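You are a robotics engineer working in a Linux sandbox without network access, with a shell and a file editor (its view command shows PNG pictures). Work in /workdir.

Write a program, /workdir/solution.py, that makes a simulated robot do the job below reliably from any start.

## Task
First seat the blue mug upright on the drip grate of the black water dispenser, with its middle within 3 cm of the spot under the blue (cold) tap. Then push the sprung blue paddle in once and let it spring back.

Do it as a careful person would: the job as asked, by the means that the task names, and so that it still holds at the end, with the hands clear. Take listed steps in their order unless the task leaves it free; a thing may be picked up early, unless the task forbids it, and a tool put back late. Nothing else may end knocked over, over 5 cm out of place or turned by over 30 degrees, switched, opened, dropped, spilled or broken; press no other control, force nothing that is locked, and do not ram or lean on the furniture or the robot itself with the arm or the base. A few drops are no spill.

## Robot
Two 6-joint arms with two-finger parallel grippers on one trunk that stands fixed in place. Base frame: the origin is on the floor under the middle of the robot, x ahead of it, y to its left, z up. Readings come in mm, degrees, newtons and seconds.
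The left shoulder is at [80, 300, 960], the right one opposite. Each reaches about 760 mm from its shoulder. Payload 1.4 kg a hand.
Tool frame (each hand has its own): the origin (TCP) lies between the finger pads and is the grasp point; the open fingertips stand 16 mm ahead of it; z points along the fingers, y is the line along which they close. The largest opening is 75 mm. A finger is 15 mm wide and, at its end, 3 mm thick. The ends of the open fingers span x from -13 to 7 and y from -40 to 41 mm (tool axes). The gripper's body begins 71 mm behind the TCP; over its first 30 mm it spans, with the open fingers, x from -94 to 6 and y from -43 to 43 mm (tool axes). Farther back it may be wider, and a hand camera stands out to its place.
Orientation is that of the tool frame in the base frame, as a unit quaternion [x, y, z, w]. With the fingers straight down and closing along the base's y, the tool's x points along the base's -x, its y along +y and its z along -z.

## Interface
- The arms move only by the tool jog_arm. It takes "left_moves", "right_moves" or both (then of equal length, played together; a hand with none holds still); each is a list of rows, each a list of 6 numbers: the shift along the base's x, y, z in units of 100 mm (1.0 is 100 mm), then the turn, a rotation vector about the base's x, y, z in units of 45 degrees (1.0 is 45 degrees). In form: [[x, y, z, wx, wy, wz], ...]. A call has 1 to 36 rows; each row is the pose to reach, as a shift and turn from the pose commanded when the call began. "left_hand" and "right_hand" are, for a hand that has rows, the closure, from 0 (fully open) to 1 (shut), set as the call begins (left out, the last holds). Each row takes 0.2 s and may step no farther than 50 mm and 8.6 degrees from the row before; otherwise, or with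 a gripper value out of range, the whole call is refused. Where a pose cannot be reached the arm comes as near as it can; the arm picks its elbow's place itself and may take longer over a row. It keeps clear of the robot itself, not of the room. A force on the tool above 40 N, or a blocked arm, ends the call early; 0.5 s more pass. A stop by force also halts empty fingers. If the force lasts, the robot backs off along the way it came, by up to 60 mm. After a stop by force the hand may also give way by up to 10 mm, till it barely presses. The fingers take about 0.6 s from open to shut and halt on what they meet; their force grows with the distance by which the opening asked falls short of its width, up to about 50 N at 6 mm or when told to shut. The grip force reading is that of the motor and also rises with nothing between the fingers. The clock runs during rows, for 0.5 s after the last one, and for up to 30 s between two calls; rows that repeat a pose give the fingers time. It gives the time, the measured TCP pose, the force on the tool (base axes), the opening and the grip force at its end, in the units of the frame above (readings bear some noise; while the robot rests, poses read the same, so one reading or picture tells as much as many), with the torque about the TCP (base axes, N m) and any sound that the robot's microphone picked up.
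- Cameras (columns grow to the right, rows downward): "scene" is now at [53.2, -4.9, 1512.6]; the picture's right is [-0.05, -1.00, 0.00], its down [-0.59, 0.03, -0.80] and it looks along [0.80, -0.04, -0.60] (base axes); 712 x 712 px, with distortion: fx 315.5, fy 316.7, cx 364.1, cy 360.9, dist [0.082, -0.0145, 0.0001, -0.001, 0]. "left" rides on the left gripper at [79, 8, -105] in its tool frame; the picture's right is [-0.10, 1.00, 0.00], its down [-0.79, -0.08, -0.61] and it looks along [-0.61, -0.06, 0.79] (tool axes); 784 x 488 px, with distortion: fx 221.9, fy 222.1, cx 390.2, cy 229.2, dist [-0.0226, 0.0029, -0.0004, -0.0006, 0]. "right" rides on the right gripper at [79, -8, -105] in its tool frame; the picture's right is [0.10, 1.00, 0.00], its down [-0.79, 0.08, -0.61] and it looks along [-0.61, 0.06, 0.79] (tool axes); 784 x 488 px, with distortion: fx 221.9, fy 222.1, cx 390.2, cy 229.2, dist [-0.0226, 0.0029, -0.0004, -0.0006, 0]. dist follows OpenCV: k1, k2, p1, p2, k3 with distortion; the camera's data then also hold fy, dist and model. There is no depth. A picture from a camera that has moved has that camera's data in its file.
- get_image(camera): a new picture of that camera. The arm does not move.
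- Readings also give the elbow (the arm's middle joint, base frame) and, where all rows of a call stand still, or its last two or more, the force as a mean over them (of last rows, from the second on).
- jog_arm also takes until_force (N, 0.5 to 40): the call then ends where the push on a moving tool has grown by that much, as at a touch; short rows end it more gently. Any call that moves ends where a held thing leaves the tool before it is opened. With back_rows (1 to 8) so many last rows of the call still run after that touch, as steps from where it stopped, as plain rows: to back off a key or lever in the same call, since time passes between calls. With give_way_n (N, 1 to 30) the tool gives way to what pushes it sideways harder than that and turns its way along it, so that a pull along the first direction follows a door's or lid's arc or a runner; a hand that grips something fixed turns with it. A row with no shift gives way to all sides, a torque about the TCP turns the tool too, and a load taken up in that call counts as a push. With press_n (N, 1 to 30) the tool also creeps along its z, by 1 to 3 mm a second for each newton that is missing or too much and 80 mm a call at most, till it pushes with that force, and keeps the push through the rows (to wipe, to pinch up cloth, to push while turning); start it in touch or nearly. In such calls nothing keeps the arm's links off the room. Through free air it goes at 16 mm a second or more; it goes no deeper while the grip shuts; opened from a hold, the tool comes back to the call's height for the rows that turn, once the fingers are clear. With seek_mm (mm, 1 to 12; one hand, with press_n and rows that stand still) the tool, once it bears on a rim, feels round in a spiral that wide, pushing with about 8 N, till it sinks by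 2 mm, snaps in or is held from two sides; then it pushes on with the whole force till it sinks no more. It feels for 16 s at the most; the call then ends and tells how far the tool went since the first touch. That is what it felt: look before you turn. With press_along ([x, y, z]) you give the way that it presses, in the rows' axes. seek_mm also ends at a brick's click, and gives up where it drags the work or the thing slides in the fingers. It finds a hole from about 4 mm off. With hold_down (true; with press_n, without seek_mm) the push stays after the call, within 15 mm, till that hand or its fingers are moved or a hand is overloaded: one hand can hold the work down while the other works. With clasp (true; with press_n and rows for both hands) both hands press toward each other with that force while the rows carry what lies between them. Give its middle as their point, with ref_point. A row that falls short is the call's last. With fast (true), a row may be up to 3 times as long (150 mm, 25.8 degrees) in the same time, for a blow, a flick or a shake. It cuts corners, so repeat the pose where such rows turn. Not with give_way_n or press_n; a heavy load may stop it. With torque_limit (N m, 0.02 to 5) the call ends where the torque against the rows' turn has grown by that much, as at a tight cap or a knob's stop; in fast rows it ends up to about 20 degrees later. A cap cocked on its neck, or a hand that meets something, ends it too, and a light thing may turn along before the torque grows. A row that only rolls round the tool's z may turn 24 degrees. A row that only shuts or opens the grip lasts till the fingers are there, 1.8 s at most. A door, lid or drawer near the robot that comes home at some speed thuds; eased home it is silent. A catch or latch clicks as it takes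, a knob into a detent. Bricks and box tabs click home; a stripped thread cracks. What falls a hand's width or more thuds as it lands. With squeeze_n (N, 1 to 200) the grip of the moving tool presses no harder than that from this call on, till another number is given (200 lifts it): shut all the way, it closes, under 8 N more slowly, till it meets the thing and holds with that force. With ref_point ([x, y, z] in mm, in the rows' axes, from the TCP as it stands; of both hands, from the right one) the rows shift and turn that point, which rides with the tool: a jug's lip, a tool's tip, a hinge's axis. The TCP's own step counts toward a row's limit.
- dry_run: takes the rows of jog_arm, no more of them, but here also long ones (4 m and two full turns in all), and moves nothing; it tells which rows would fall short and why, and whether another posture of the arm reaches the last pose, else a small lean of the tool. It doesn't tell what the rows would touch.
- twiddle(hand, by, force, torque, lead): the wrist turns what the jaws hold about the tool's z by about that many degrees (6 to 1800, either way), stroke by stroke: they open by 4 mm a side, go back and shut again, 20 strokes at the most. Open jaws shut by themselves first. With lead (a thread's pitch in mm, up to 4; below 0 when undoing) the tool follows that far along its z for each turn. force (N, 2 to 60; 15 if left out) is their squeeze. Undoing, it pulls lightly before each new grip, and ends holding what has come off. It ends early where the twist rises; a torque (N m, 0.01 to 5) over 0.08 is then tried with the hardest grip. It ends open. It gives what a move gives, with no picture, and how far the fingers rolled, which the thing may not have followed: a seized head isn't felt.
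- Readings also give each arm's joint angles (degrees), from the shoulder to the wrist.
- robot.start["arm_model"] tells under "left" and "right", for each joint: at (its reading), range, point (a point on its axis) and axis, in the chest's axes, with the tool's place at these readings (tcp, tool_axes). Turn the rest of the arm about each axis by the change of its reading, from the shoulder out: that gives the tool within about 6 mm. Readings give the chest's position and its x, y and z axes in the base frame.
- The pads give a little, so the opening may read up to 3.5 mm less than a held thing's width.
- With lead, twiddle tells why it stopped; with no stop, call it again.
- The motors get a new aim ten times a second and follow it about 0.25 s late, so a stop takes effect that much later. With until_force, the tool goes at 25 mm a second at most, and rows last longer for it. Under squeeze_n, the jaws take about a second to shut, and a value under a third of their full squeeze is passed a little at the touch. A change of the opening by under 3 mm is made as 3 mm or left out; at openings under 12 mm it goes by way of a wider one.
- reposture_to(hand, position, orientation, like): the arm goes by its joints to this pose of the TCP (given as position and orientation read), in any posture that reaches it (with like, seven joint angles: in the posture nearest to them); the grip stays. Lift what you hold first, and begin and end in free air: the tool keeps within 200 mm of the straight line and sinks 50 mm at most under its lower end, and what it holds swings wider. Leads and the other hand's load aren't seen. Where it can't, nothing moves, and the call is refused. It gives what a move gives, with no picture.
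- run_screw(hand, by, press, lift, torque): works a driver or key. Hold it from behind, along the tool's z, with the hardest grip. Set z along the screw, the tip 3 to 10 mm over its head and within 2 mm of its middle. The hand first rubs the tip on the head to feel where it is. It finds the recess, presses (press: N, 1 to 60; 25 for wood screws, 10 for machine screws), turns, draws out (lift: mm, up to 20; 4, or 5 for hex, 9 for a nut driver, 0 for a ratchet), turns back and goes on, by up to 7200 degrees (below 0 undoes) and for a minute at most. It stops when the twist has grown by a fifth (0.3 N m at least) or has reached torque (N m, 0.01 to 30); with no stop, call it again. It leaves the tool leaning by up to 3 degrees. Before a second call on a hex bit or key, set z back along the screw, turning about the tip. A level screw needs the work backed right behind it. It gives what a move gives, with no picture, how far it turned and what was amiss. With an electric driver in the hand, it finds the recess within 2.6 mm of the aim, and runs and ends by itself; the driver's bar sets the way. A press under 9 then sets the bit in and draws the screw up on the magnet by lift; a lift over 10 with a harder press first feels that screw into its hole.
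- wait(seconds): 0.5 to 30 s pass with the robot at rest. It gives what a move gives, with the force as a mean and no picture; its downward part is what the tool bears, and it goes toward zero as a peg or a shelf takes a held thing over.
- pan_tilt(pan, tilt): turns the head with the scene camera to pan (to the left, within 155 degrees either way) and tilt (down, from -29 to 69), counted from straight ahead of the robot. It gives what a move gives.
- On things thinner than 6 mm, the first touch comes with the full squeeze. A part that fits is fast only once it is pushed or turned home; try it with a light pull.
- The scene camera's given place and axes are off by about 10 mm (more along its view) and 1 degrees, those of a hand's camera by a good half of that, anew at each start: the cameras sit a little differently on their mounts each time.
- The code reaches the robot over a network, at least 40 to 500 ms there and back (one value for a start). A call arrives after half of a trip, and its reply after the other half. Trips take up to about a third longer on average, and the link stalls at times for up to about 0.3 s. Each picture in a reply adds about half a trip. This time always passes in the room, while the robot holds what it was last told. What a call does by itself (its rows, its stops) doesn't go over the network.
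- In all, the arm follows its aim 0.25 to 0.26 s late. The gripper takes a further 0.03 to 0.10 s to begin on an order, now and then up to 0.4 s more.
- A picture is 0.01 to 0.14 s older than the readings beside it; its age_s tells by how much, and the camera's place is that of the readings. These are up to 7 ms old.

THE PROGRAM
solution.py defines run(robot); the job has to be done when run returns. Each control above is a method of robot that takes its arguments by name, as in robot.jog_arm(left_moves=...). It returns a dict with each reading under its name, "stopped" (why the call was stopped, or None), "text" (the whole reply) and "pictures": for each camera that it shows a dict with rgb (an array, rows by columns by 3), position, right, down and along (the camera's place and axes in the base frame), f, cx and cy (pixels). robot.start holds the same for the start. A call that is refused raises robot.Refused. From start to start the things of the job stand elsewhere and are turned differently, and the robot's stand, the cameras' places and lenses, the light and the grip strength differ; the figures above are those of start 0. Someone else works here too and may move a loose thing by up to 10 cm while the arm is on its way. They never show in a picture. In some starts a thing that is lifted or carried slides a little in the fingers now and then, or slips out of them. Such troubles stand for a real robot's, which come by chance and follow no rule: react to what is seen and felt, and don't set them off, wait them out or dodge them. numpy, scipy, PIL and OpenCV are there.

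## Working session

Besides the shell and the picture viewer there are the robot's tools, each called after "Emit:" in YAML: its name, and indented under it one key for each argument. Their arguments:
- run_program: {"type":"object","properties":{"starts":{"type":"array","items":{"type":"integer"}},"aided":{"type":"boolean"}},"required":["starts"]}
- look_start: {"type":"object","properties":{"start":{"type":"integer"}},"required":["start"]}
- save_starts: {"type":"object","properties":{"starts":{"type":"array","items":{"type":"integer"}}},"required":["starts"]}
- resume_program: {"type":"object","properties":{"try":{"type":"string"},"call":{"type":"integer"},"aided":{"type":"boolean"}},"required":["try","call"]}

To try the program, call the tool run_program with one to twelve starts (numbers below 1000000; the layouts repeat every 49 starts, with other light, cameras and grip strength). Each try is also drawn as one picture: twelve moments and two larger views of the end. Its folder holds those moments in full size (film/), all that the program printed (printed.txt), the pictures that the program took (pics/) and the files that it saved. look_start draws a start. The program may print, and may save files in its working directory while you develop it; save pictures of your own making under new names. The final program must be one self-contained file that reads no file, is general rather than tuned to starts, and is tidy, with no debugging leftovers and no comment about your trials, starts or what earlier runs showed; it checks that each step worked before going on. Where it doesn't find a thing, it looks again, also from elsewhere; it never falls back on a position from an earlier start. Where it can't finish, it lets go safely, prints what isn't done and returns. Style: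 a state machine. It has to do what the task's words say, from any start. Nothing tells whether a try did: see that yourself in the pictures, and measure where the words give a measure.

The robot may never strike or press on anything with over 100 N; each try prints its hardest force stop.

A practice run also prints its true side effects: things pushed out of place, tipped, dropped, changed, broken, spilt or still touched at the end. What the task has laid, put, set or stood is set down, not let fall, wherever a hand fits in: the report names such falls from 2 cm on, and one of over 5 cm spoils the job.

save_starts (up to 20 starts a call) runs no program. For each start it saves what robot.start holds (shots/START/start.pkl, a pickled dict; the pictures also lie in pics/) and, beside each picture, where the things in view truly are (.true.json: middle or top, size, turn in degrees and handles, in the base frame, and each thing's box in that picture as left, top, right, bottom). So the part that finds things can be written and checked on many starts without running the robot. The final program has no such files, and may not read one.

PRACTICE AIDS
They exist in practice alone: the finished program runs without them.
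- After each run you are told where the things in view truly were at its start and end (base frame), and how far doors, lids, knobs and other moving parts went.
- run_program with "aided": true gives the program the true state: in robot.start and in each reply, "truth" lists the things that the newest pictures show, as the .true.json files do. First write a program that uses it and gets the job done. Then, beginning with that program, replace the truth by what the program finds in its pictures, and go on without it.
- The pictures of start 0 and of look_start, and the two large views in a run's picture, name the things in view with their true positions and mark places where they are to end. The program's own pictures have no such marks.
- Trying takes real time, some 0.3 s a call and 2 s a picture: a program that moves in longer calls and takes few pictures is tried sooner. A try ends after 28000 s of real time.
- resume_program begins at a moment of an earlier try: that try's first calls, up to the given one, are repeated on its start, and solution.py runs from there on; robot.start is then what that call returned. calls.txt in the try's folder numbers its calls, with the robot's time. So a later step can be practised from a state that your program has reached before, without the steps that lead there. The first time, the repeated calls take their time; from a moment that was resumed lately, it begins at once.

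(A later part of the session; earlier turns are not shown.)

View /workdir/dev/o.png

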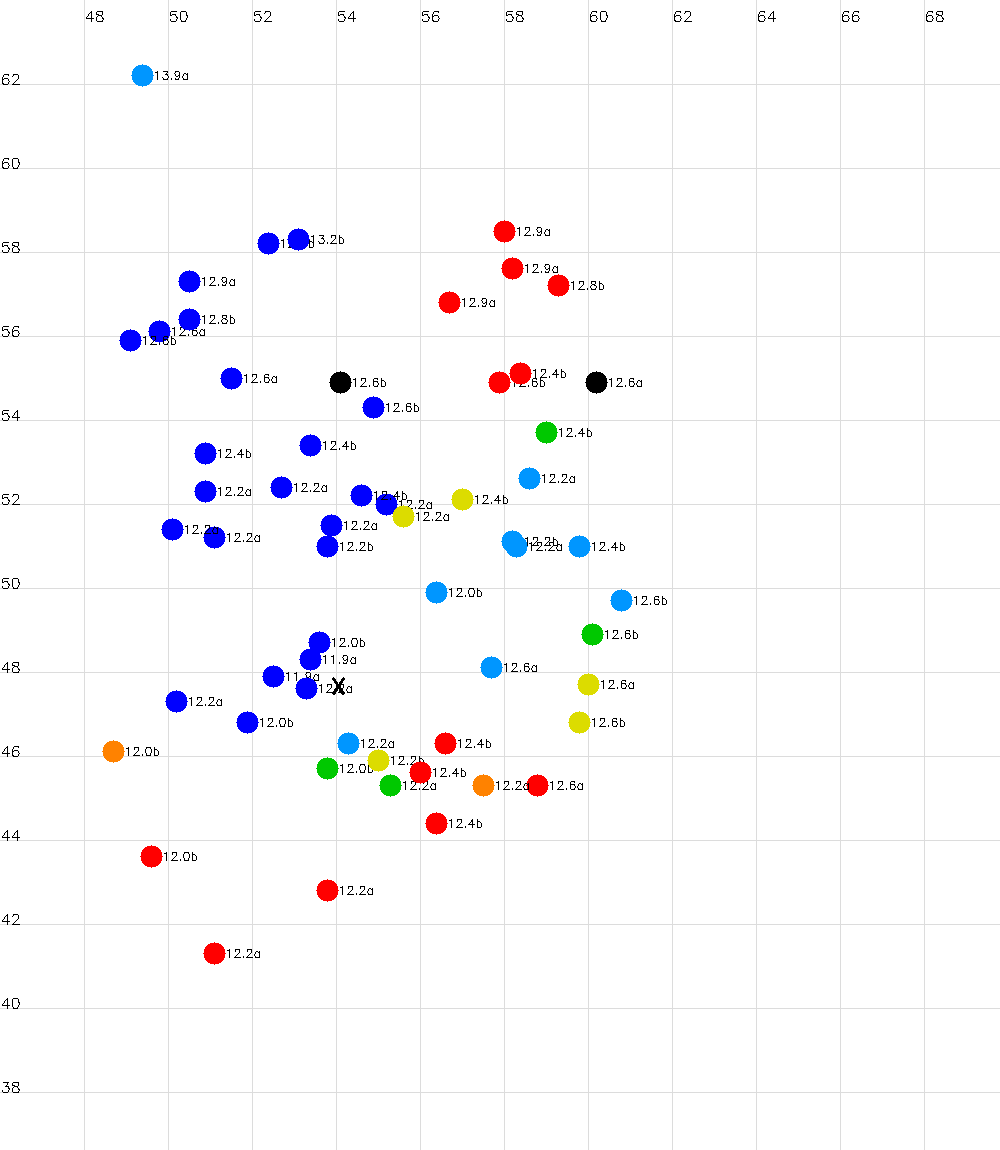

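```bash
cd /workdir && cat mk.sh && wc -l src/* && cat src/a_vision.py
```

```text
cd /workdir; cat src/a_vision.py src/b_arm.py src/c_job.py > solution.py; [ "$1" = final ] || cat src/d_debug.py >> solution.py; python3 -m py_compile solution.py
  471 src/a_vision.py
  362 src/b_arm.py
  394 src/c_job.py
   60 src/d_debug.py
   26 src/e_exp.py
 1313 total
"""Seat the blue mug under the cold tap of the water dispenser, then push the blue paddle once.

The mug is wider than the grip, so it is carried by its handle. The side of the shut fingers
first turns it on the counter until the handle faces the robot. A nearly level hand then pinches
the handle, sets the mug on the grate and, once the mug is seen to be in place, pushes the paddle.

Lengths are in mm and angles in degrees. Places are in the dispenser's frame: its origin is the
spot on the grate under the cold tap, x points into the dispenser, y to the left and z up. Every
picture is matched with the outlines of the dispenser, which corrects the pose read for its camera.
"""
from collections import Counter, namedtuple
from itertools import product

import cv2
import numpy as np
from scipy.ndimage import map_coordinates
from scipy.optimize import least_squares
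from scipy.spatial.transform import Rotation

# ---------------------------------------------------------------------------------- geometry

X, Y, Z = np.eye(3)


def turn(vector):
    """The rotation matrix of a rotation vector."""
    return Rotation.from_rotvec(vector, degrees=True).as_matrix()


def heading(angle):
    """Level unit vectors in the given directions."""
    angle = np.radians(angle)
    return np.stack([np.cos(angle), np.sin(angle), np.zeros_like(angle)], -1)


def bearing(vector):
    """The direction of vectors as seen from above."""
    return np.degrees(np.arctan2(vector[..., 1], vector[..., 0]))


def wrap(angle):
    return (angle + 180) % 360 - 180


def grid(*axes):
    """All combinations of the axes' values, one to a row."""
    return np.stack(np.meshgrid(*axes, indexing="ij"), -1).reshape(-1, len(axes)).astype(float)


def pointing(yaw, pitch):
    """Tool axes for fingers that point along yaw, dip by pitch and close sideways."""
    yaw, pitch = np.broadcast_arrays(yaw, np.radians(pitch))
    along = heading(yaw) * np.cos(pitch)[..., None] - Z * np.sin(pitch)[..., None]
    across = heading(yaw + 90.0)
    return np.stack([np.cross(across, along), across, along], -1)


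class Pose(namedtuple("Pose", "p R")):
    """A position, and the axes of a frame there as the columns of a matrix."""

    def apply(self, points):
        return points @ self.R.T + self.p

    def __matmul__(self, other):
        return Pose(self.apply(other.p), self.R @ other.R)

    def inverse(self):
        return Pose(-self.p @ self.R, self.R.T)

    def shifted(self, shift):
        return Pose(self.p + shift, self.R)

    def plus(self, step):
        """This pose after a step: a shift, and a rotation vector about its own origin."""
        return Pose(self.p + step[:3], turn(step[3:]) @ self.R)

    def minus(self, other):
        """The step that leads from the other pose to this one."""
        rotation = Rotation.from_matrix(self.R @ other.R.T)
        return np.r_[self.p - other.p, rotation.as_rotvec(degrees=True)]


def upright(position, yaw):
    return Pose(np.array(position, float), turn(yaw * Z))


def lean(pose):
    return np.degrees(np.arccos(np.clip(pose.R[2, 2], -1, 1)))


def dip(tool):
    """How far the fingers point below level."""
    return np.degrees(np.arcsin(np.clip(-tool.R[2, 2], -1, 1)))


def rounded_box(low, high, radius):
    """Points whose convex hull is a box with rounded edges."""
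    ball = grid(*[(-1, -0.4, 0.4, 1)] * 3)
    ball = np.r_[ball / np.linalg.norm(ball, axis=1)[:, None], np.eye(3), -np.eye(3)]
    corners = grid(*zip(np.add(low, radius), np.subtract(high, radius)))
    return (corners[:, None] + radius * ball).reshape(-1, 3)


# ------------------------------------------------------------------------ shapes of the things

COUNTER_Z, COUNTER_X, NOSE_RADIUS = -40.0, -213.5, 21.7
TRAY_X = -50.0
PADDLE_X, PADDLE_LENGTH, PADDLE_SWING = -59.0, 116.0, 9.0
PADDLE_MIDDLE = np.array([-54.0, 0.0, 223.6])
PADDLE_HINGE = np.array([-52.0, 0.0, 282.0])
COLD_TO_HOT = 104.0 * Y
PADDLE = PADDLE_MIDDLE + rounded_box((-5, -20.8, -57.7), (5, 20.8, 57.7), 3)

# The mug's own frame lies in the middle of its foot, with x toward the handle.
MUG_RADIUS, MUG_HEIGHT = 39.7, 94.8
MUG_MIDDLE = np.array([19.0, 0.0, 47.5])  # of the whole mug, handle included
MUG_BODY = np.concatenate([radius * heading(np.arange(0.0, 360, 5)) + height * Z
                           for radius, height in ((32, 0), (36, 1.8), (37.8, 6),
                                                  (MUG_RADIUS, MUG_HEIGHT))])
HANDLE = np.array([(45, 0, 79), (53, 0, 81), (61, 0, 78.5), (67, 0, 72), (70.5, 0, 63),
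                   (71, 0, 54), (69.5, 0, 45), (65, 0, 36), (58, 0, 27), (50, 0, 20.5)])
BAR = HANDLE[5]  # where the handle stands out farthest

# Edges of one open finger, in the tool frame.
FULLY_OPEN = 75.0
FINGERTIP = np.array([3.0, 0.0, 16.0])
FINGER_OUTER = np.array([(5.7, 40.9, 16), (2.7, 46.7, -5), (3.1, 56.3, -30), (5, 62.5, -50)])
FINGER_INNER = np.array([(5.7, 37.5, 16), (-8.5, 37.5, 10), (-75.5, 43.8, -55)])


def gripper_parts(opening):
    """Convex parts, in the tool frame, that cover the gripper in its own camera's picture."""
    finger = np.array([(8, -2, 19), (8, 5, 19), (-15, -2, 17), (7, 33, -64), (7, -2, -70),
                       (-95, -2, -60), (-95, 31, -60)]) + opening / 2 * Y
    return finger, finger * (1, -1, 1), grid((-5, -95), (-55, 55), (-62, -130))


# ------------------------------------------------------------------------------------ vision

# Points along an edge, their outward normals in the picture, an image that falls by at least
# `step` across the edge, and the name of the moving thing that the edge belongs to, if any.
Edge = namedtuple("Edge", "points normals image step owner")
Match = namedtuple("Match", "mug paddle_angle share")


def soft(value, threshold, width):
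    """From -1 well below the threshold to +1 well above it."""
    return np.clip((value - threshold) / width, -1, 1)


def camera_pose(picture):
    axes = np.c_[picture["right"], picture["down"], picture["along"]]
    return Pose(np.array(picture["position"], float), Rotation.from_matrix(axes).as_matrix())


class View:
    """A picture from a camera that sits at `mount` on a `carrier` whose pose is off by `error`."""

    def __init__(self, picture, carrier, mount=upright((0, 0, 0), 0), error=(0,) * 6):
        self.carrier, self.mount, self.error = carrier, mount, np.array(error, float)
        self.focal = np.array([picture["f"], picture.get("fy", picture["f"])], float)
        self.centre = np.array([picture["cx"], picture["cy"]], float)
        self.distortion = np.array(picture.get("dist", np.zeros(5)), float)
        rgb = np.asarray(picture["rgb"], np.float32)
        self.grey, self.blue = rgb.mean(2), rgb[..., 2] - rgb[..., 0]
        self.smooth = cv2.GaussianBlur(rgb, (0, 0), 0.8)
        self.visible = np.ones(self.grey.shape, np.float32)
        r, g, b = np.moveaxis(self.smooth, 2, 0)
        tint = (b - r) / (b + r + 40)
        cast = np.median(np.r_[tint[abs(tint) < 0.12], 0])
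        self.is_blue = soft(tint - cast, 0.13, 0.05)
        self.is_handle = np.minimum(self.is_blue, soft(r / (g + 1), 0.68, 0.1))
        self.is_cold = np.minimum(soft(b - r, 100, 30), soft(g - r, 60, 15))
        self.is_hot = np.minimum(soft(r - g, 100, 25), soft(r / (g + 1), 2.2, 0.4))

    def camera(self, error=None):
        return self.carrier.plus(self.error if error is None else error) @ self.mount

    def project(self, points, error=None):
        local = self.camera(error).inverse().apply(points)
        x, y = np.moveaxis(np.clip(local[..., :2] / np.maximum(local[..., 2:], 1), -3, 3), -1, 0)
        k1, k2, p1, p2, k3 = self.distortion
        rr = np.minimum(x * x + y * y, 4.5)
        gain = 1 + rr * (k1 + rr * (k2 + rr * k3))
        return self.centre + self.focal * np.stack(
            [x * gain + 2 * p1 * x * y + p2 * (rr + 2 * x * x),
             y * gain + 2 * p2 * x * y + p1 * (rr + 2 * y * y)], -1)

    def rays(self, pixels):
        flat = ((np.asarray(pixels, float) - self.centre) / self.focal).reshape(-1, 1, 2)
        flat = cv2.undistortPoints(flat, np.eye(3), self.distortion)[:, 0]
        return np.c_[flat, np.ones(len(flat))] @ self.camera().R.T

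    def sample(self, image, pixels):
        """The image at these pixels; zero where they are hidden or outside the picture."""
        return map_coordinates(image * self.visible, [pixels[..., 1], pixels[..., 0]], order=1)

    def silhouette(self, points):
        """An image that is 1 within the convex hull of the points and 0 elsewhere."""
        hull = cv2.convexHull(np.round(self.project(points)).astype(np.int32))
        return cv2.fillConvexPoly(np.zeros_like(self.visible), hull, 1.0)

    def hide(self, points):
        self.visible *= 1 - cv2.dilate(self.silhouette(points), np.ones((3, 3)))

    def outline(self, body, count):
        """Evenly spaced points on the outline of a convex body, and their normals."""
        pixels = self.project(body)
        ring = cv2.convexHull(pixels.astype(np.float32), returnPoints=False)[:, 0]
        ring = np.r_[ring, ring[0]]
        sides = np.diff(pixels[ring], axis=0)
        lengths = np.hypot(*sides.T) + 1e-9
        starts = np.r_[0, np.cumsum(lengths)]
        along = (np.arange(count) + 0.5) / count * starts[-1]
        side = np.searchsorted(starts, along) - 1
        part = ((along - starts[side]) / lengths[side])[:, None]
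        points = (1 - part) * body[ring[side]] + part * body[ring[side + 1]]
        normals = sides[side, ::-1] * (1, -1) / lengths[side, None]
        return points, normals * np.sign(np.sum(normals * (self.project(points) - pixels.mean(0))))

    def curve(self, points, outward):
        """The points of a curve, and their normals on the side that `outward` points to."""
        pixels = self.project(points)
        normals = np.gradient(pixels, axis=0)[:, ::-1] * (1, -1)
        normals /= np.hypot(*normals.T)[:, None] + 1e-9
        side = np.sum(normals * (self.project(points + outward) - pixels), 1)
        return points, normals * np.sign(side)[:, None]

    def trace(self, edge, reach):
        """Look for an edge across its points: where it is, where found, and where in sight."""
        pixels = self.project(edge.points)
        offsets = np.arange(-reach - 1, reach + 1.01, 0.25)
        lines = pixels[:, None] + offsets[:, None] * edge.normals[:, None]
        values, open_ = self.sample(edge.image, lines), self.sample(1.0, lines) > 0.999
        falls = (values[:, :-8] - values[:, 8:]) * (open_[:, :-8] & open_[:, 8:])
        offsets, peak, height = offsets[4:-4], falls.argmax(1), falls.max(1)
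        weights = np.maximum(falls - 0.7 * height[:, None], 0)
        weights *= abs(offsets - offsets[peak, None]) < 2
        shift = weights @ offsets / (weights.sum(1) + 1e-9)
        middle = open_.shape[1] // 2
        in_sight = open_[:, middle - 8:middle + 9].all(1) & edge.normals.any(1)
        found = in_sight & (height > edge.step) & (abs(offsets[peak]) < reach)
        return pixels + shift[:, None] * edge.normals, found, in_sight

    def contrast(self, image, pixels, normals, depths):
        """How well outlines part an image's positive inside from its negative outside, to 1."""
        offsets = np.array(depths)[:, None, None] * normals
        pixels = pixels[..., None, :, :]
        inside, outside = self.sample(image, pixels - offsets), self.sample(image, pixels + offsets)
        return (inside - outside).mean((-1, -2)) / 2


def fit_edges(view, edges_of, things_of, sigma, reaches):
    """Adjust the view's error and the poses of things until their edges lie on the picture's.

    `sigma` tells how far each unknown may stray: six for the view's error, then those from which
    `things_of` makes named poses. Returns these further unknowns and, for each edge, the shares
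    of its points that agree with the picture and that are in sight.
    """
    sigma = np.array(sigma, float)
    free, prior = sigma > 0, view.error
    unknowns = np.zeros(len(sigma))
    for reach in reaches:
        things, pairs = things_of(unknowns[6:]), []
        for edge in edges_of(things).values():
            pixels, found, _ = view.trace(edge, reach)
            points = things[edge.owner].inverse().apply(edge.points) if edge.owner else edge.points
            pairs.append((edge.owner, points[found], edge.normals[found], pixels[found]))
        normals, pixels = (np.concatenate([pair[i] for pair in pairs]) for i in (2, 3))

        def residuals(scaled):
            unknowns[free] = scaled * sigma[free]
            poses = things_of(unknowns[6:])
            placed = [poses[owner].apply(own) if owner else own for owner, own, _, _ in pairs]
            misses = view.project(np.concatenate(placed), prior + unknowns[:6]) - pixels
            misses = np.sum(misses * normals, 1) / (reach / 4)
            return np.r_[np.sign(misses) * np.sqrt(np.log1p(misses ** 2)), scaled]

        unknowns[free] = sigma[free] * least_squares(
            residuals, unknowns[free] / sigma[free], max_nfev=20, ftol=1e-4).x
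        view.error = prior + unknowns[:6]
    share = {}
    for name, edge in edges_of(things_of(unknowns[6:])).items():
        pixels, found, in_sight = view.trace(edge, 3)
        near = np.linalg.norm(pixels - view.project(edge.points), axis=1) < 1.3
        share[name] = (np.mean(found & near), np.mean(in_sight))
    return unknowns[6:], share


def agrees(share, least=0.25):
    """Whether enough of an edge was in sight, and most of that lay where it should."""
    return share[0] >= least and share[0] >= 0.55 * share[1]


def scene_edges(view, things):
    """The edges of the paddles, the tray's foot, the counter's nose and, if given, the mug."""
    eye, mug = view.camera().p, things.get("mug")
    cold = things["paddle"].apply(PADDLE - PADDLE_HINGE)
    foot = grid([TRAY_X], np.linspace(-55, 160, 30), [COUNTER_Z])
    edges = {"cold": Edge(*view.outline(cold, 50), view.blue, 30, "paddle"),
             "hot": Edge(*view.outline(PADDLE + COLD_TO_HOT, 50), -view.blue, 30, None),
             "tray": Edge(*view.curve(foot, -X - Z), -view.grey, 20, None)}

    def keep(is_clear):
        for name, edge in edges.items():
            edges[name] = edge._replace(normals=edge.normals * is_clear(edge.points)[:, None])

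    if mug:
        shadow = cv2.dilate(view.silhouette(mug.apply(np.r_[MUG_BODY, HANDLE])), np.ones((5, 5)))
        keep(lambda points: view.sample(shadow, view.project(points)) == 0)
        side, normals = view.outline(mug.apply(MUG_BODY), 90)
        low = mug.inverse().apply(side)[:, 2] < MUG_HEIGHT - 6
        front = bearing(mug.inverse().apply(eye)) + np.linspace(-55, 55, 20)
        rim, up = view.curve(mug.apply(MUG_RADIUS * heading(front) + MUG_HEIGHT * Z), mug.R[:, 2])
        edges["mug"] = Edge(np.r_[side[low], rim], np.r_[normals[low], up], view.blue, 12, "mug")

    # The lines of sight graze the round nose above and below.
    axis = grid([COUNTER_X + NOSE_RADIUS], eye[1] + np.linspace(-400, 400, 60),
                [COUNTER_Z - NOSE_RADIUS])
    dx, _, dz = eye - axis[0]
    spread = np.arccos(min(1, NOSE_RADIUS / np.hypot(dx, dz)))
    above, below = (np.cos(angle) * X + np.sin(angle) * Z
                    for angle in np.arctan2(dz, dx) + np.array([-spread, spread]))
    if eye[2] < COUNTER_Z:
        keep(lambda points: (points - axis[0]) @ above > NOSE_RADIUS + 3)
    edges["nose"] = Edge(*view.curve(axis + NOSE_RADIUS * below, below), view.grey, 20, None)
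    return edges


def match_scene(view, doubt, reaches, mug=None, mug_doubt=(0,) * 5, swing=0.0, swing_doubt=0.0):
    """Match the scene with a view whose pose is in doubt by (mm, degrees).

    The mug may be shifted, and tilted about its handle; the cold paddle may be swung in.
    """
    def things_of(unknowns):
        things = {"paddle": Pose(PADDLE_HINGE, turn(-(swing + unknowns[5]) * Y))}
        if mug:
            handle = upright(BAR, 0)
            things["mug"] = (mug @ handle).plus(np.r_[unknowns[:5], 0]) @ handle.inverse()
        return things

    sigma = np.r_[np.repeat(doubt, 3), mug_doubt, swing_doubt]
    unknowns, share = fit_edges(view, lambda things: scene_edges(view, things), things_of,
                                sigma, reaches)
    return Match(things_of(unknowns).get("mug"), swing + unknowns[5], share)


def upright_bars(view, mask):
    """For each blob, the middle of the upright paddle that would look like it."""
    count, labels, stats, centres = cv2.connectedComponentsWithStats((mask > 0).astype(np.uint8))
    for label in range(1, count):
        if stats[label, cv2.CC_STAT_AREA] >= 120:
            rays = view.rays(np.r_[centres[label][None], np.argwhere(labels == label)[:, ::-1]])
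            rays /= np.hypot(rays[:, 0], rays[:, 1])[:, None]
            yield view.camera().p + rays[0] * (PADDLE_LENGTH + 5) / np.ptp(rays[:, 2])


def find_dispenser(picture):
    """The dispenser's frame in the base frame and the error of the camera's pose, or None."""
    camera = camera_pose(picture)
    plain = View(picture, camera)
    found = []
    for cold, hot in product(upright_bars(plain, plain.is_cold), upright_bars(plain, plain.is_hot)):
        if not 60 < np.linalg.norm(hot - cold) < 190 or abs(hot[2] - cold[2]) > 50:
            continue
        slope = hot - camera.p
        hot = camera.p + slope * (cold[2] - camera.p[2]) / slope[2]
        for yaw in bearing(hot - cold) - 90 + np.array([0, -8, 8]):
            view = View(picture, (upright(cold, yaw) @ upright(-PADDLE_MIDDLE, 0)).inverse() @ camera)
            view.carrier, view.mount = upright(PADDLE_MIDDLE, 0), view.carrier.shifted(-PADDLE_MIDDLE)
            share = match_scene(view, (30, 3), (16, 10, 6, 3, 2)).share
            if agrees(share["cold"], 0.6) and agrees(share["hot"], 0.6):
                found.append((sum(part for part, _ in share.values()), view.camera()))
    if not found:
        return None
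    seen = max(found, key=lambda item: item[0])[1]
    axes = turn(bearing((camera.R @ seen.R.T)[:, 0]) * Z)
    frame = Pose(camera.p - axes @ seen.p, axes)
    error = seen.minus(frame.inverse() @ camera)
    return (frame, error) if np.linalg.norm(error[3:]) < 5 else None


def centre_on_paddles(view, span):
    """Turn the view so that the paddles fall where their colours are, up to `span` pixels off."""
    shifts = grid(*[np.arange(-span, span + 1, 2)] * 2)
    score = 0
    for body, colour in ((PADDLE, view.is_cold), (PADDLE + COLD_TO_HOT, view.is_hot)):
        points, normals = view.outline(body, 40)
        score += view.contrast(colour, view.project(points) + shifts[:, None], normals, (2, 5))
    if score.max() > 0.4:
        middle = PADDLE_MIDDLE + COLD_TO_HOT / 2
        wanted = view.project(middle) + shifts[score.argmax()]
        scale = np.repeat((15.0, 3.0), 3)
        view.error = view.error + scale * least_squares(
            lambda step: np.r_[view.project(middle, view.error + scale * step) - wanted, step],
            np.zeros(6)).x


def handle_direction(view, mug):
    """The turn of the mug about its axis that fits the handle's colour best."""
    angles = np.arange(-180.0, 180.0)
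    points = (HANDLE[:, None] + grid((-1.5, 1.5), (-5, 0, 5), [0])).reshape(-1, 3)
    points = points @ turn(angles[:, None] * Z).transpose(0, 2, 1)
    pixels = view.project(mug.apply(points))
    behind = points[..., :2] @ mug.inverse().apply(view.camera().p)[:2] < MUG_RADIUS ** 2
    covered = view.sample(view.silhouette(mug.apply(MUG_BODY)), pixels)
    colour = np.where(covered > 0.5, view.sample(view.is_handle, pixels) * ~behind,
                      view.sample(0.25 + 0.75 * view.is_blue, pixels))
    score = colour.mean(1)
    offsets = wrap(angles - angles[score.argmax()])
    weights = np.maximum(score - score.max() + 0.15, 0) * (abs(offsets) < 20)
    return angles[score.argmax()] + weights @ offsets / weights.sum()


def find_mug(view, doubt, near=None):
    """The mug where it stands on the counter or the grate, or None. Refines the view's error."""
    heights = (0,) if near is None else (-10, -5, 0, 5, 10)
    feet = np.r_[grid(np.arange(-212, -84, 4), np.arange(-700, 500, 4), np.add(heights, COUNTER_Z)),
                 grid(np.arange(-56, 36, 4), np.arange(-32, 140, 4), heights)]
    if near is not None:
        feet = feet[np.linalg.norm(feet - near, axis=1) < 140]
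    eye = view.camera().p
    ahead = heading(bearing(eye - feet))[:, None]
    aside = np.cross(Z, ahead)

    def colour(points):
        points = np.array(points, float)
        places = feet[:, None] + points[:, :1] * ahead + points[:, 1:2] * aside + points[:, 2:] * Z
        return view.sample(view.is_blue, view.project(places)).mean(1)

    score = colour(np.r_[grid([14], (-33, 33), (12, 30, 50, 70, 86)),
                         grid([34], (-16, 0, 16), (8, 45, 86))]) \
        - colour(np.r_[grid([6], (-44, 44), (12, 30, 50, 70, 86)),
                       grid([34], (-18, 0, 18), (-9, 102))])
    prior = view.error
    for _ in range(3):
        if not len(score) or score.max() < 0.5:
            break
        foot = feet[score.argmax()]
        score[np.linalg.norm(feet - foot, axis=1) < 40] = -1
        level = COUNTER_Z if foot[0] < TRAY_X - 20 else 0.0
        view.error = prior + (level - foot[2]) * np.r_[Z, 0, 0, 0]
        match = match_scene(view, doubt, (8, 5, 3, 2) if near is not None else (4, 3, 2),
                            upright((*foot[:2], level), 0), (10, 10, 0, 0, 0))
        if agrees(match.share["mug"], 0.35):
            return upright(match.mug.p, handle_direction(view, match.mug))
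    view.error = prior
    return None


def find_mount(picture, tool):
    """A hand camera's pose in the tool frame from where it shows the open fingers, or None."""
    view = View(picture, tool.inverse() @ camera_pose(picture))
    housing = view.project(grid([-16], np.arange(-8, 9), np.arange(-96, -88)))
    relative = view.smooth / [np.median(view.sample(view.smooth[..., c], housing)) + 1
                              for c in range(3)]
    r, g, b = np.moveaxis(relative, 2, 0)
    is_finger = np.minimum(soft((b - r) / (b + r + 0.1), -0.17, 0.15), soft(-g, -1.9, 0.6))
    edges = {}
    for side, (corners, outward) in product((1, -1), ((FINGER_OUTER, Y), (FINGER_INNER, -Y))):
        along = np.linspace(0.1, len(corners) - 1.1, 30)
        points = np.stack([np.interp(along, range(len(corners)), c) for c in corners.T], -1)
        edges[len(edges)] = Edge(*view.curve(points * (1, side, 1), side * outward),
                                 is_finger, 0.5, None)
    shifts = grid(np.arange(-20, 21, 2), np.arange(-14, 15, 2), np.arange(-24, 25, 2))
    score = sum(view.contrast(is_finger, view.project(edge.points[::2] - shifts[:, None]),
                              edge.normals[::2], (3,)) for edge in edges.values())
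    view.error[:3] = shifts[score.argmax()]
    _, share = fit_edges(view, lambda things: edges, lambda unknowns: {},
                         np.repeat((6.0, 0.6), 3), (5, 3, 2))
    return view.camera() if np.mean([part for part, _ in share.values()]) > 0.55 else None
```

```bash
cd /workdir && cat src/b_arm.py
```

```text
# -------------------------------------------------------------------------------------- arms

UPPER_ARM, FOREARM, WRIST_LINK, SHOULDER_OFFSET = 264.0, 252.0, 74.0, 20.0
WRIST = np.array([-44.0, 0.0, -167.0])  # where the last two joint axes meet, in the tool frame

# Boxes (low corner, high corner) that the hands keep out of.
FAR = 5000
OBSTACLES = np.array([
    ((COUNTER_X, -FAR, -FAR), (FAR, FAR, COUNTER_Z)),  # counter
    ((-55, -FAR, -FAR), (FAR, FAR, 0)),                # drip tray
    ((-52, -FAR, -FAR), (FAR, -69, FAR)),              # right wall of the bay
    ((-52, 173, -FAR), (FAR, FAR, FAR)),               # left wall of the bay
    ((-60, -25, 162), (FAR, 130, FAR)),                # paddles
    ((-60, -FAR, 290), (FAR, FAR, FAR)),               # head of the dispenser
    ((-82, -FAR, -FAR), (FAR, -150, 10)),              # tray of the coffee machine
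    ((-100, -FAR, 240), (FAR, -150, FAR)),             # head of the coffee machine
    ((-72, 275, -FAR), (FAR, FAR, FAR)),               # stacks of lids and cups
    ((-110, 400, -FAR), (FAR, FAR, FAR)),              # rack
], float)


def clearance(poses, opening):
    """The room between the hand and the fixtures, for one pose or for arrays of them."""
    half = opening / 2
    balls = np.array([(0, half + 1, 10, 7), (5, half + 27, -58, 2), (-92, half + 27, -60, 2),
                      (-80, 46, -73, 2), (0, 46, -73, 2), (82, 8, -109, 18), (*WRIST, 55)])
    balls = np.r_[balls, balls * (1, -1, 1, 1)]
    centres = (poses.p[..., None, :] + balls[:, :3] @ np.swapaxes(poses.R, -1, -2))[..., None, :]
    gaps = np.maximum(OBSTACLES[:, 0] - centres, centres - OBSTACLES[:, 1])
    distances = np.linalg.norm(np.maximum(gaps, 0), axis=-1) + np.minimum(gaps.max(-1), 0)
    return (distances.min(-1) - balls[:, 3]).min(-1)


class Interrupted(Exception):
    """A move ended before its last row."""


class Link:
    """The robot and its latest readings."""

    def __init__(self, robot):
        self.robot, self.readings = robot, dict(robot.start)

    def call(self, control, **arguments):
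        reply = getattr(self.robot, control)(**arguments)
        self.readings.update(reply)
        return reply

    def picture(self, camera):
        return self.robot.get_image(camera=camera)["pictures"][camera]

    def tool(self, side):
        return Pose(np.array(self.readings[side + "_position"], float),
                    Rotation.from_quat(self.readings[side + "_orientation"]).as_matrix())


class Lag:
    """How far the command has to lead the pose wanted, because an arm's joints are soft.

    Each joint lags by a steady part, by friction against the way it last turned, and by its give
    under the mug's weight. A Kalman filter learns these three from where the moves end.
    """

    FRICTION = np.array([0.22, 0.75, 0, 0.6, 0.5, 0.3, 0.3])  # degrees
    GIVE = np.array([0, 0.18, 0, 0.1, 0.8, 0.8, 0.8])  # degrees per (mm of rise per degree)
    GUESS = np.r_[np.zeros(7), FRICTION, GIVE]
    DOUBT = np.r_[np.full(7, 0.3), 0.45 * FRICTION, 0.25 * GIVE]
    NOISE = np.repeat((1.0, 0.3), 3)

    def __init__(self, model, trunk):
        self.model, self.trunk = model, trunk
        self.sense = np.zeros(7)
        self.state, self.spread = self.GUESS, np.diag(self.DOUBT ** 2)

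    def jacobian(self, angles):
        """The tool's step for one degree of each joint, in columns."""
        link, points, axes = self.trunk, [], []
        for point, axis, change in zip(np.array(self.model["point"]), np.array(self.model["axis"]),
                                       angles - self.model["at"]):
            points.append(link.apply(point))
            axes.append(link.R @ axis)
            link = link @ Pose(point, turn(change * axis)) @ upright(-point, 0)
        levers = link.apply(np.array(self.model["tcp"])) - points
        return np.c_[np.radians(np.cross(axes, levers)), axes].T

    def terms(self, angles, pose, load):
        """The matrix that makes the tool's lag out of the state."""
        jacobian = self.jacobian(angles)
        rise = jacobian[2] + np.radians(np.cross(jacobian[3:].T, PINCH.p[0] * pose.R[:, 2])[:, 2])
        return np.hstack([jacobian, jacobian * self.sense, jacobian * load * rise])

    def leads(self, angles, path, loads):
        """The lead at each pose of a path but the first, where the joints have these angles."""
        for last, pose, load in zip(path, path[1:], loads[1:]):
            weights = 1 / self.NOISE
            step = np.linalg.lstsq(np.r_[weights[:, None] * self.jacobian(angles), 0.1 * np.eye(7)],
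                                   np.r_[weights * pose.minus(last), np.zeros(7)], rcond=None)[0]
            angles = angles + step
            self.sense = np.clip(self.sense + step / 0.06, -1, 1)
            yield self.terms(angles, pose, load) @ self.state

    def learn(self, angles, pose, load, lag):
        terms = self.terms(angles, pose, load)
        spread = self.spread + np.diag(0.12 * self.DOUBT ** 2 * terms.any(0))
        gain = spread @ terms.T @ np.linalg.inv(terms @ spread @ terms.T + np.diag(self.NOISE ** 2))
        self.state = np.clip(self.state + gain @ (lag - terms @ self.state),
                             self.GUESS - 2 * self.DOUBT, self.GUESS + 4 * self.DOUBT)
        self.spread = 0.9 * (spread - gain @ terms @ spread)


def subdivide(poses, stride, angle):
    """A path through the poses in steps of at most `stride` mm and `angle` degrees."""
    path = poses[:1]
    for last, pose in zip(poses, poses[1:]):
        step = pose.minus(last)
        count = int(max(np.linalg.norm(step[:3]) / stride, np.linalg.norm(step[3:]) / angle)) + 1
        path += [last.plus(step * number / count) for number in range(1, count + 1)]
    return path


class Arm:
    """One arm, moved by true poses of its tool in the dispenser's frame.

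    `error` leads from the pose read to the true one and comes from the hand's camera. `load` is
    the part of the mug's weight that the hand bears.
    """

    def __init__(self, link, side, frame):
        self.link, self.side, self.frame = link, side, frame
        start = link.robot.start
        model = start["arm_model"][side]
        trunk = frame.inverse() @ Pose(np.array(start["chest position"], float),
                                       np.array(start["chest axes"]).T)
        column, shoulder = trunk.apply(np.array(model["point"][:2]))
        self.root = np.r_[column[:2], shoulder[2]]
        self.outward = np.sign(model["point"][0][1])
        self.lag, self.load = Lag(model, trunk), 0.0
        self.error, self.command = np.zeros(6), self.read()
        self.mount = link.tool(side).inverse() @ camera_pose(start["pictures"][side])
        self.calibrated = self.located = self.parked = False
        self.calibrate(start["pictures"][side])

    def read(self):
        return self.frame.inverse() @ self.link.tool(self.side)

    def pose(self):
        return self.read().plus(self.error)

    def opening(self):
        return self.link.readings[self.side + "_gripper_width"]

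    def angles(self):
        return np.array(self.link.readings[self.side + "_joint angles"], float)

    def force(self):
        return np.array(self.link.readings[self.side + "_wrist_force"]) @ self.frame.R

    def reach(self, poses):
        """How far poses lie within the arm's workspace, for one pose or for arrays of them."""
        wrist = poses.p - self.error[:3] + poses.R @ WRIST - self.root
        radial, along = heading(bearing(wrist)), poses.R[..., 2]
        radius, forward = np.hypot(wrist[..., 0], wrist[..., 1]), np.sum(along * radial, -1)
        slope = np.arctan2(-along[..., 2], forward)
        out = radius - WRIST_LINK * np.cos(slope) - SHOULDER_OFFSET
        up = wrist[..., 2] + WRIST_LINK * np.sin(slope)
        span = np.hypot(out, up)
        cosine = (span ** 2 + FOREARM ** 2 - UPPER_ARM ** 2) / (2 * span * FOREARM)
        bend = np.degrees(slope + np.arctan2(up, out) - np.arccos(np.clip(cosine, -1, 1)))
        swivel = np.degrees(np.arccos(np.clip(np.hypot(forward, along[..., 2]), 0, 1)))
        return np.min([UPPER_ARM + FOREARM - span, span - 130, radius - 70,
                       2 * (95 - bend), 2 * (bend + 70), 2 * (78 - swivel)], 0)

    def calibrate(self, picture):
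        if not self.calibrated and self.opening() > FULLY_OPEN - 1:
            mount = find_mount(picture, self.link.tool(self.side))
            if mount:
                self.mount, self.calibrated = mount, True

    def view(self):
        picture = self.link.picture(self.side)
        self.calibrate(picture)
        view = View(picture, self.read(), self.mount, self.error)
        for part in gripper_parts(self.opening()):
            view.hide(self.pose().apply(part))
        return view

    def play(self, commands, stride=45, opening=None):
        """Send commanded poses as rows of at most `stride` mm, with a new opening if given."""
        self.parked = False
        commands = subdivide([self.command] + commands, stride, 8.2)[1:]
        for first in range(0, len(commands), 36):
            batch = commands[first:first + 36]
            steps = np.array([command.minus(self.command) for command in batch])
            rows = np.c_[steps[:, :3] @ self.frame.R.T / 100, steps[:, 3:] @ self.frame.R.T / 45]
            arguments = {self.side + "_moves": rows.tolist()}
            if opening is not None:
                arguments[self.side + "_hand"] = 1 - opening / FULLY_OPEN
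            reply = self.link.call("jog_arm", **arguments)
            if reply["stopped"] or "out of reach" in reply["text"]:
                self.command = self.read()
                raise Interrupted(reply["stopped"] or f"{self.side} hand out of reach")
            self.command = batch[-1]

    def follow(self, poses, stride, opening=None, load=None, learn=True):
        """Go through true poses at `stride` mm a row, with a new opening and load if given."""
        path = subdivide([self.pose()] + poses, stride, 7)
        loads = np.linspace(self.load, self.load if load is None else load, len(path))
        self.load = loads[-1]
        self.play([pose.plus(-self.error).plus(lead) for pose, lead
                   in zip(path[1:], self.lag.leads(self.angles(), path, loads))], opening=opening)
        if learn:
            self.lag.learn(self.angles(), self.pose(), self.load, self.command.minus(self.read()))

    def settle(self, pose, tolerance=2.5, tries=3):
        """Take up what the hand has stayed short of the pose."""
        for _ in range(tries):
            if np.linalg.norm(pose.minus(self.pose())) > tolerance:
                self.follow([pose], 8)

    def grip(self, opening):
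        self.play([self.command] * 3, opening=opening)

    def rest(self):
        """Ease the command to where the hand is, so that it neither bears nor presses."""
        self.load = 0.0
        self.play([self.read()], 8)

    def eased(self, pose):
        """For a pose in free air, the nearest one that is well within reach."""
        pull, swing, nod = grid(range(0, 121, 10), range(-48, 49, 4), range(-20, 21, 10)).T
        poses = Pose(pose.p + pull[:, None] * heading(bearing(self.root - pose.p)),
                     pointing(bearing(pose.R[:, 1]) - 90 + swing, min(dip(pose), 40) + nod))
        best = np.argmin(pull + abs(swing) + 2 * abs(nod) - 3 * np.minimum(self.reach(poses), 10))
        return Pose(poses.p[best], poses.R[best])

    def aloft(self, pose):
        """The nearest pose from which the hand passes above the mug and before the machines."""
        x, y, z = pose.p
        return self.eased(Pose(np.array([min(x, -200), y, max(z, 115)]), pose.R))

    def travel(self, pose, opening=FULLY_OPEN):
        """Take the empty hand from one pose in free air to another."""
        self.follow([self.aloft(self.pose()), self.aloft(pose), self.eased(pose)], 35, opening)

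    def back_off(self, distance):
        """Draw the fingers straight back, level, from what they were at."""
        pose = self.pose()
        self.follow([self.eased(pose.shifted(-distance * heading(bearing(pose.R[:, 2]))))], 15)

    def park(self):
        """Rest the hand near its shoulder, out of the other's way and of the head's sight."""
        if self.parked:
            return
        for swing in (30, 15, 0, -15, -30):
            yaw = self.outward * swing - bearing(self.frame.R[:, 0])
            pose = Pose(np.r_[self.root[:2], 115] + 290 * heading(yaw), pointing(yaw, 40))
            if pose.p[0] < COUNTER_X - 20:
                break
        self.travel(pose)
        self.parked = True


# ---------------------------------------------------------------------------------- planning

PINCH = Pose(np.array([54.0, 0.0, 51.0]), pointing(180.0, 17.0))  # the tool in the mug's frame
HANDLE_WIDTHS = (7.0, 19.0)  # openings at which the fingers hold the handle
LOOSE = 36.0                 # an opening that frees the handle and fits before the bay
TURN_CENTRE = 24.0           # pushed at the bar, a mug turns about a point so far beyond its axis
TOLERANCE = 30.0             # of the mug's middle from the spot under the tap
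PUSH_POINT = np.array([PADDLE_X, 0.0, 184.0])
PUSH_LEVER = PADDLE_HINGE[2] - PUSH_POINT[2]

Sweep = namedtuple("Sweep", "arm angle inward slants pitch")


def merit(arm, poses, opening):
    """How comfortably the arm takes poses; below zero it can't."""
    return np.minimum(arm.reach(poses) - 2, clearance(poses, opening) - 4)


def pinch_opening(mug):
    return FULLY_OPEN if clearance(mug @ PINCH, FULLY_OPEN) > 8 else LOOSE


def pinch_merit(arm, mug):
    return merit(arm, mug @ PINCH, LOOSE)


def plan_seat(arm):
    """The merit and the pose of the best place on the grate for a mug that this arm holds."""
    def rate(mug):
        off = max(np.hypot(*mug.p[:2]), np.hypot(*mug.apply(MUG_MIDDLE)[:2]))
        hand = mug @ PINCH
        return min(merit(arm, hand, LOOSE), merit(arm, hand.shifted(20 * Z), LOOSE),
                   1.3 * (TOLERANCE - 3 - off)) - 0.1 * off

    seats = [upright((x, y, 0), 180 + yaw)
             for x, y, yaw in grid(range(-6, 12, 2), range(-9, 13, 3), range(-35, 36, 5))]
    best = max(seats, key=rate)
    return rate(best), best


def plan_handover(giver, takers):
    """A place on the counter that the arm holding the mug and one of the takers both reach."""
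    places = [upright((-145, y, COUNTER_Z), 180 + yaw)
              for y, yaw in grid(range(-400, 301, 20), range(-30, 31, 10))]
    return max(places, key=lambda mug: min(giver.reach((mug @ PINCH).shifted(25 * Z)),
                                           max(taker.reach(mug @ PINCH) for taker in takers)))


def sweep_path(sweep, mug):
    """The tool poses that push the handle round by the sweep's angle, and the mug after them.

    The bar follows a spiral that closes by `inward` per unit of arc, while the slant of the
    fingers against the handle's plane changes from the first of `slants` to the second.
    """
    sense, part = np.sign(sweep.angle), np.linspace(0, 1, 13)
    yaws = bearing(mug.R[:, 0]) + sweep.angle * part
    radius, outward = BAR[0] + TURN_CENTRE, heading(yaws)
    drift = sweep.inward * radius * sense * np.cross(Z, outward - outward[0])
    centres = mug.p - TURN_CENTRE * outward[0] + drift
    axes = pointing(yaws + 180 + sense * np.interp(part, (0, 1), sweep.slants), sweep.pitch)
    tool = centres + radius * outward + (BAR[2] + 2) * Z + axes @ (0, 8 * sense, 6)
    tool[0] += 14 * sense * axes[0, :, 1]
    return Pose(tool, axes), upright(centres[-1] + TURN_CENTRE * outward[-1], yaws[-1])


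def plan_sweep(arms, takers, mug):
    """The sweep after which one of the takers best pinches the handle, or None if none helps."""
    away = wrap(180 - bearing(mug.R[:, 0]))
    best_score, best = -np.inf, None
    for arm, rest, inward, first, last, pitch in product(
            arms, (-100, -70, -45, -30, -15, 0, 15, 30, 45, 70, 100), (0.12, 0.25, 0.45),
            (35, 45, 55, 65, 75), (5, 20, 35), (14, 22, 30)):
        angle = away - rest
        if not 20 <= abs(angle) <= 125 or abs(rest) > max(abs(away) - 15, 15):
            continue
        sweep = Sweep(arm, angle, inward, (first, last), pitch)
        path, after = sweep_path(sweep, mug)
        ease = merit(arm, path, 0).min()
        if ease < 0:
            continue
        taker = max(min(pinch_merit(other, after), 25) + 4 * (other is arm) for other in takers)
        score = (2 * min(ease, 14) + taker - 0.25 * abs(rest) - 0.3 * abs(first - 40)
                 - 0.1 * abs(last - 20) - 0.25 * abs(after.p[0] + 140))
        if score > best_score:
            best_score, best = score, sweep
    return best


def plan_push(arm):
    """The merit and the pose of the best way for this arm to touch the cold paddle."""
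    def rate(pose):
        slant = np.linalg.norm(pose.R[:, 2] - pointing(0.0, -8.0)[:, 2])
        return min(arm.reach(pose.shifted(30 * X)), 25) - 20 * slant

    touches = [Pose(PUSH_POINT - axes @ FINGERTIP, axes)
               for axes in pointing(*grid(range(-30, 31, 5), (-14, -8, 0, 8)).T)]
    best = max(touches, key=rate)
    return rate(best) - 0.3 * abs(bearing(PUSH_POINT - arm.root)), best
```

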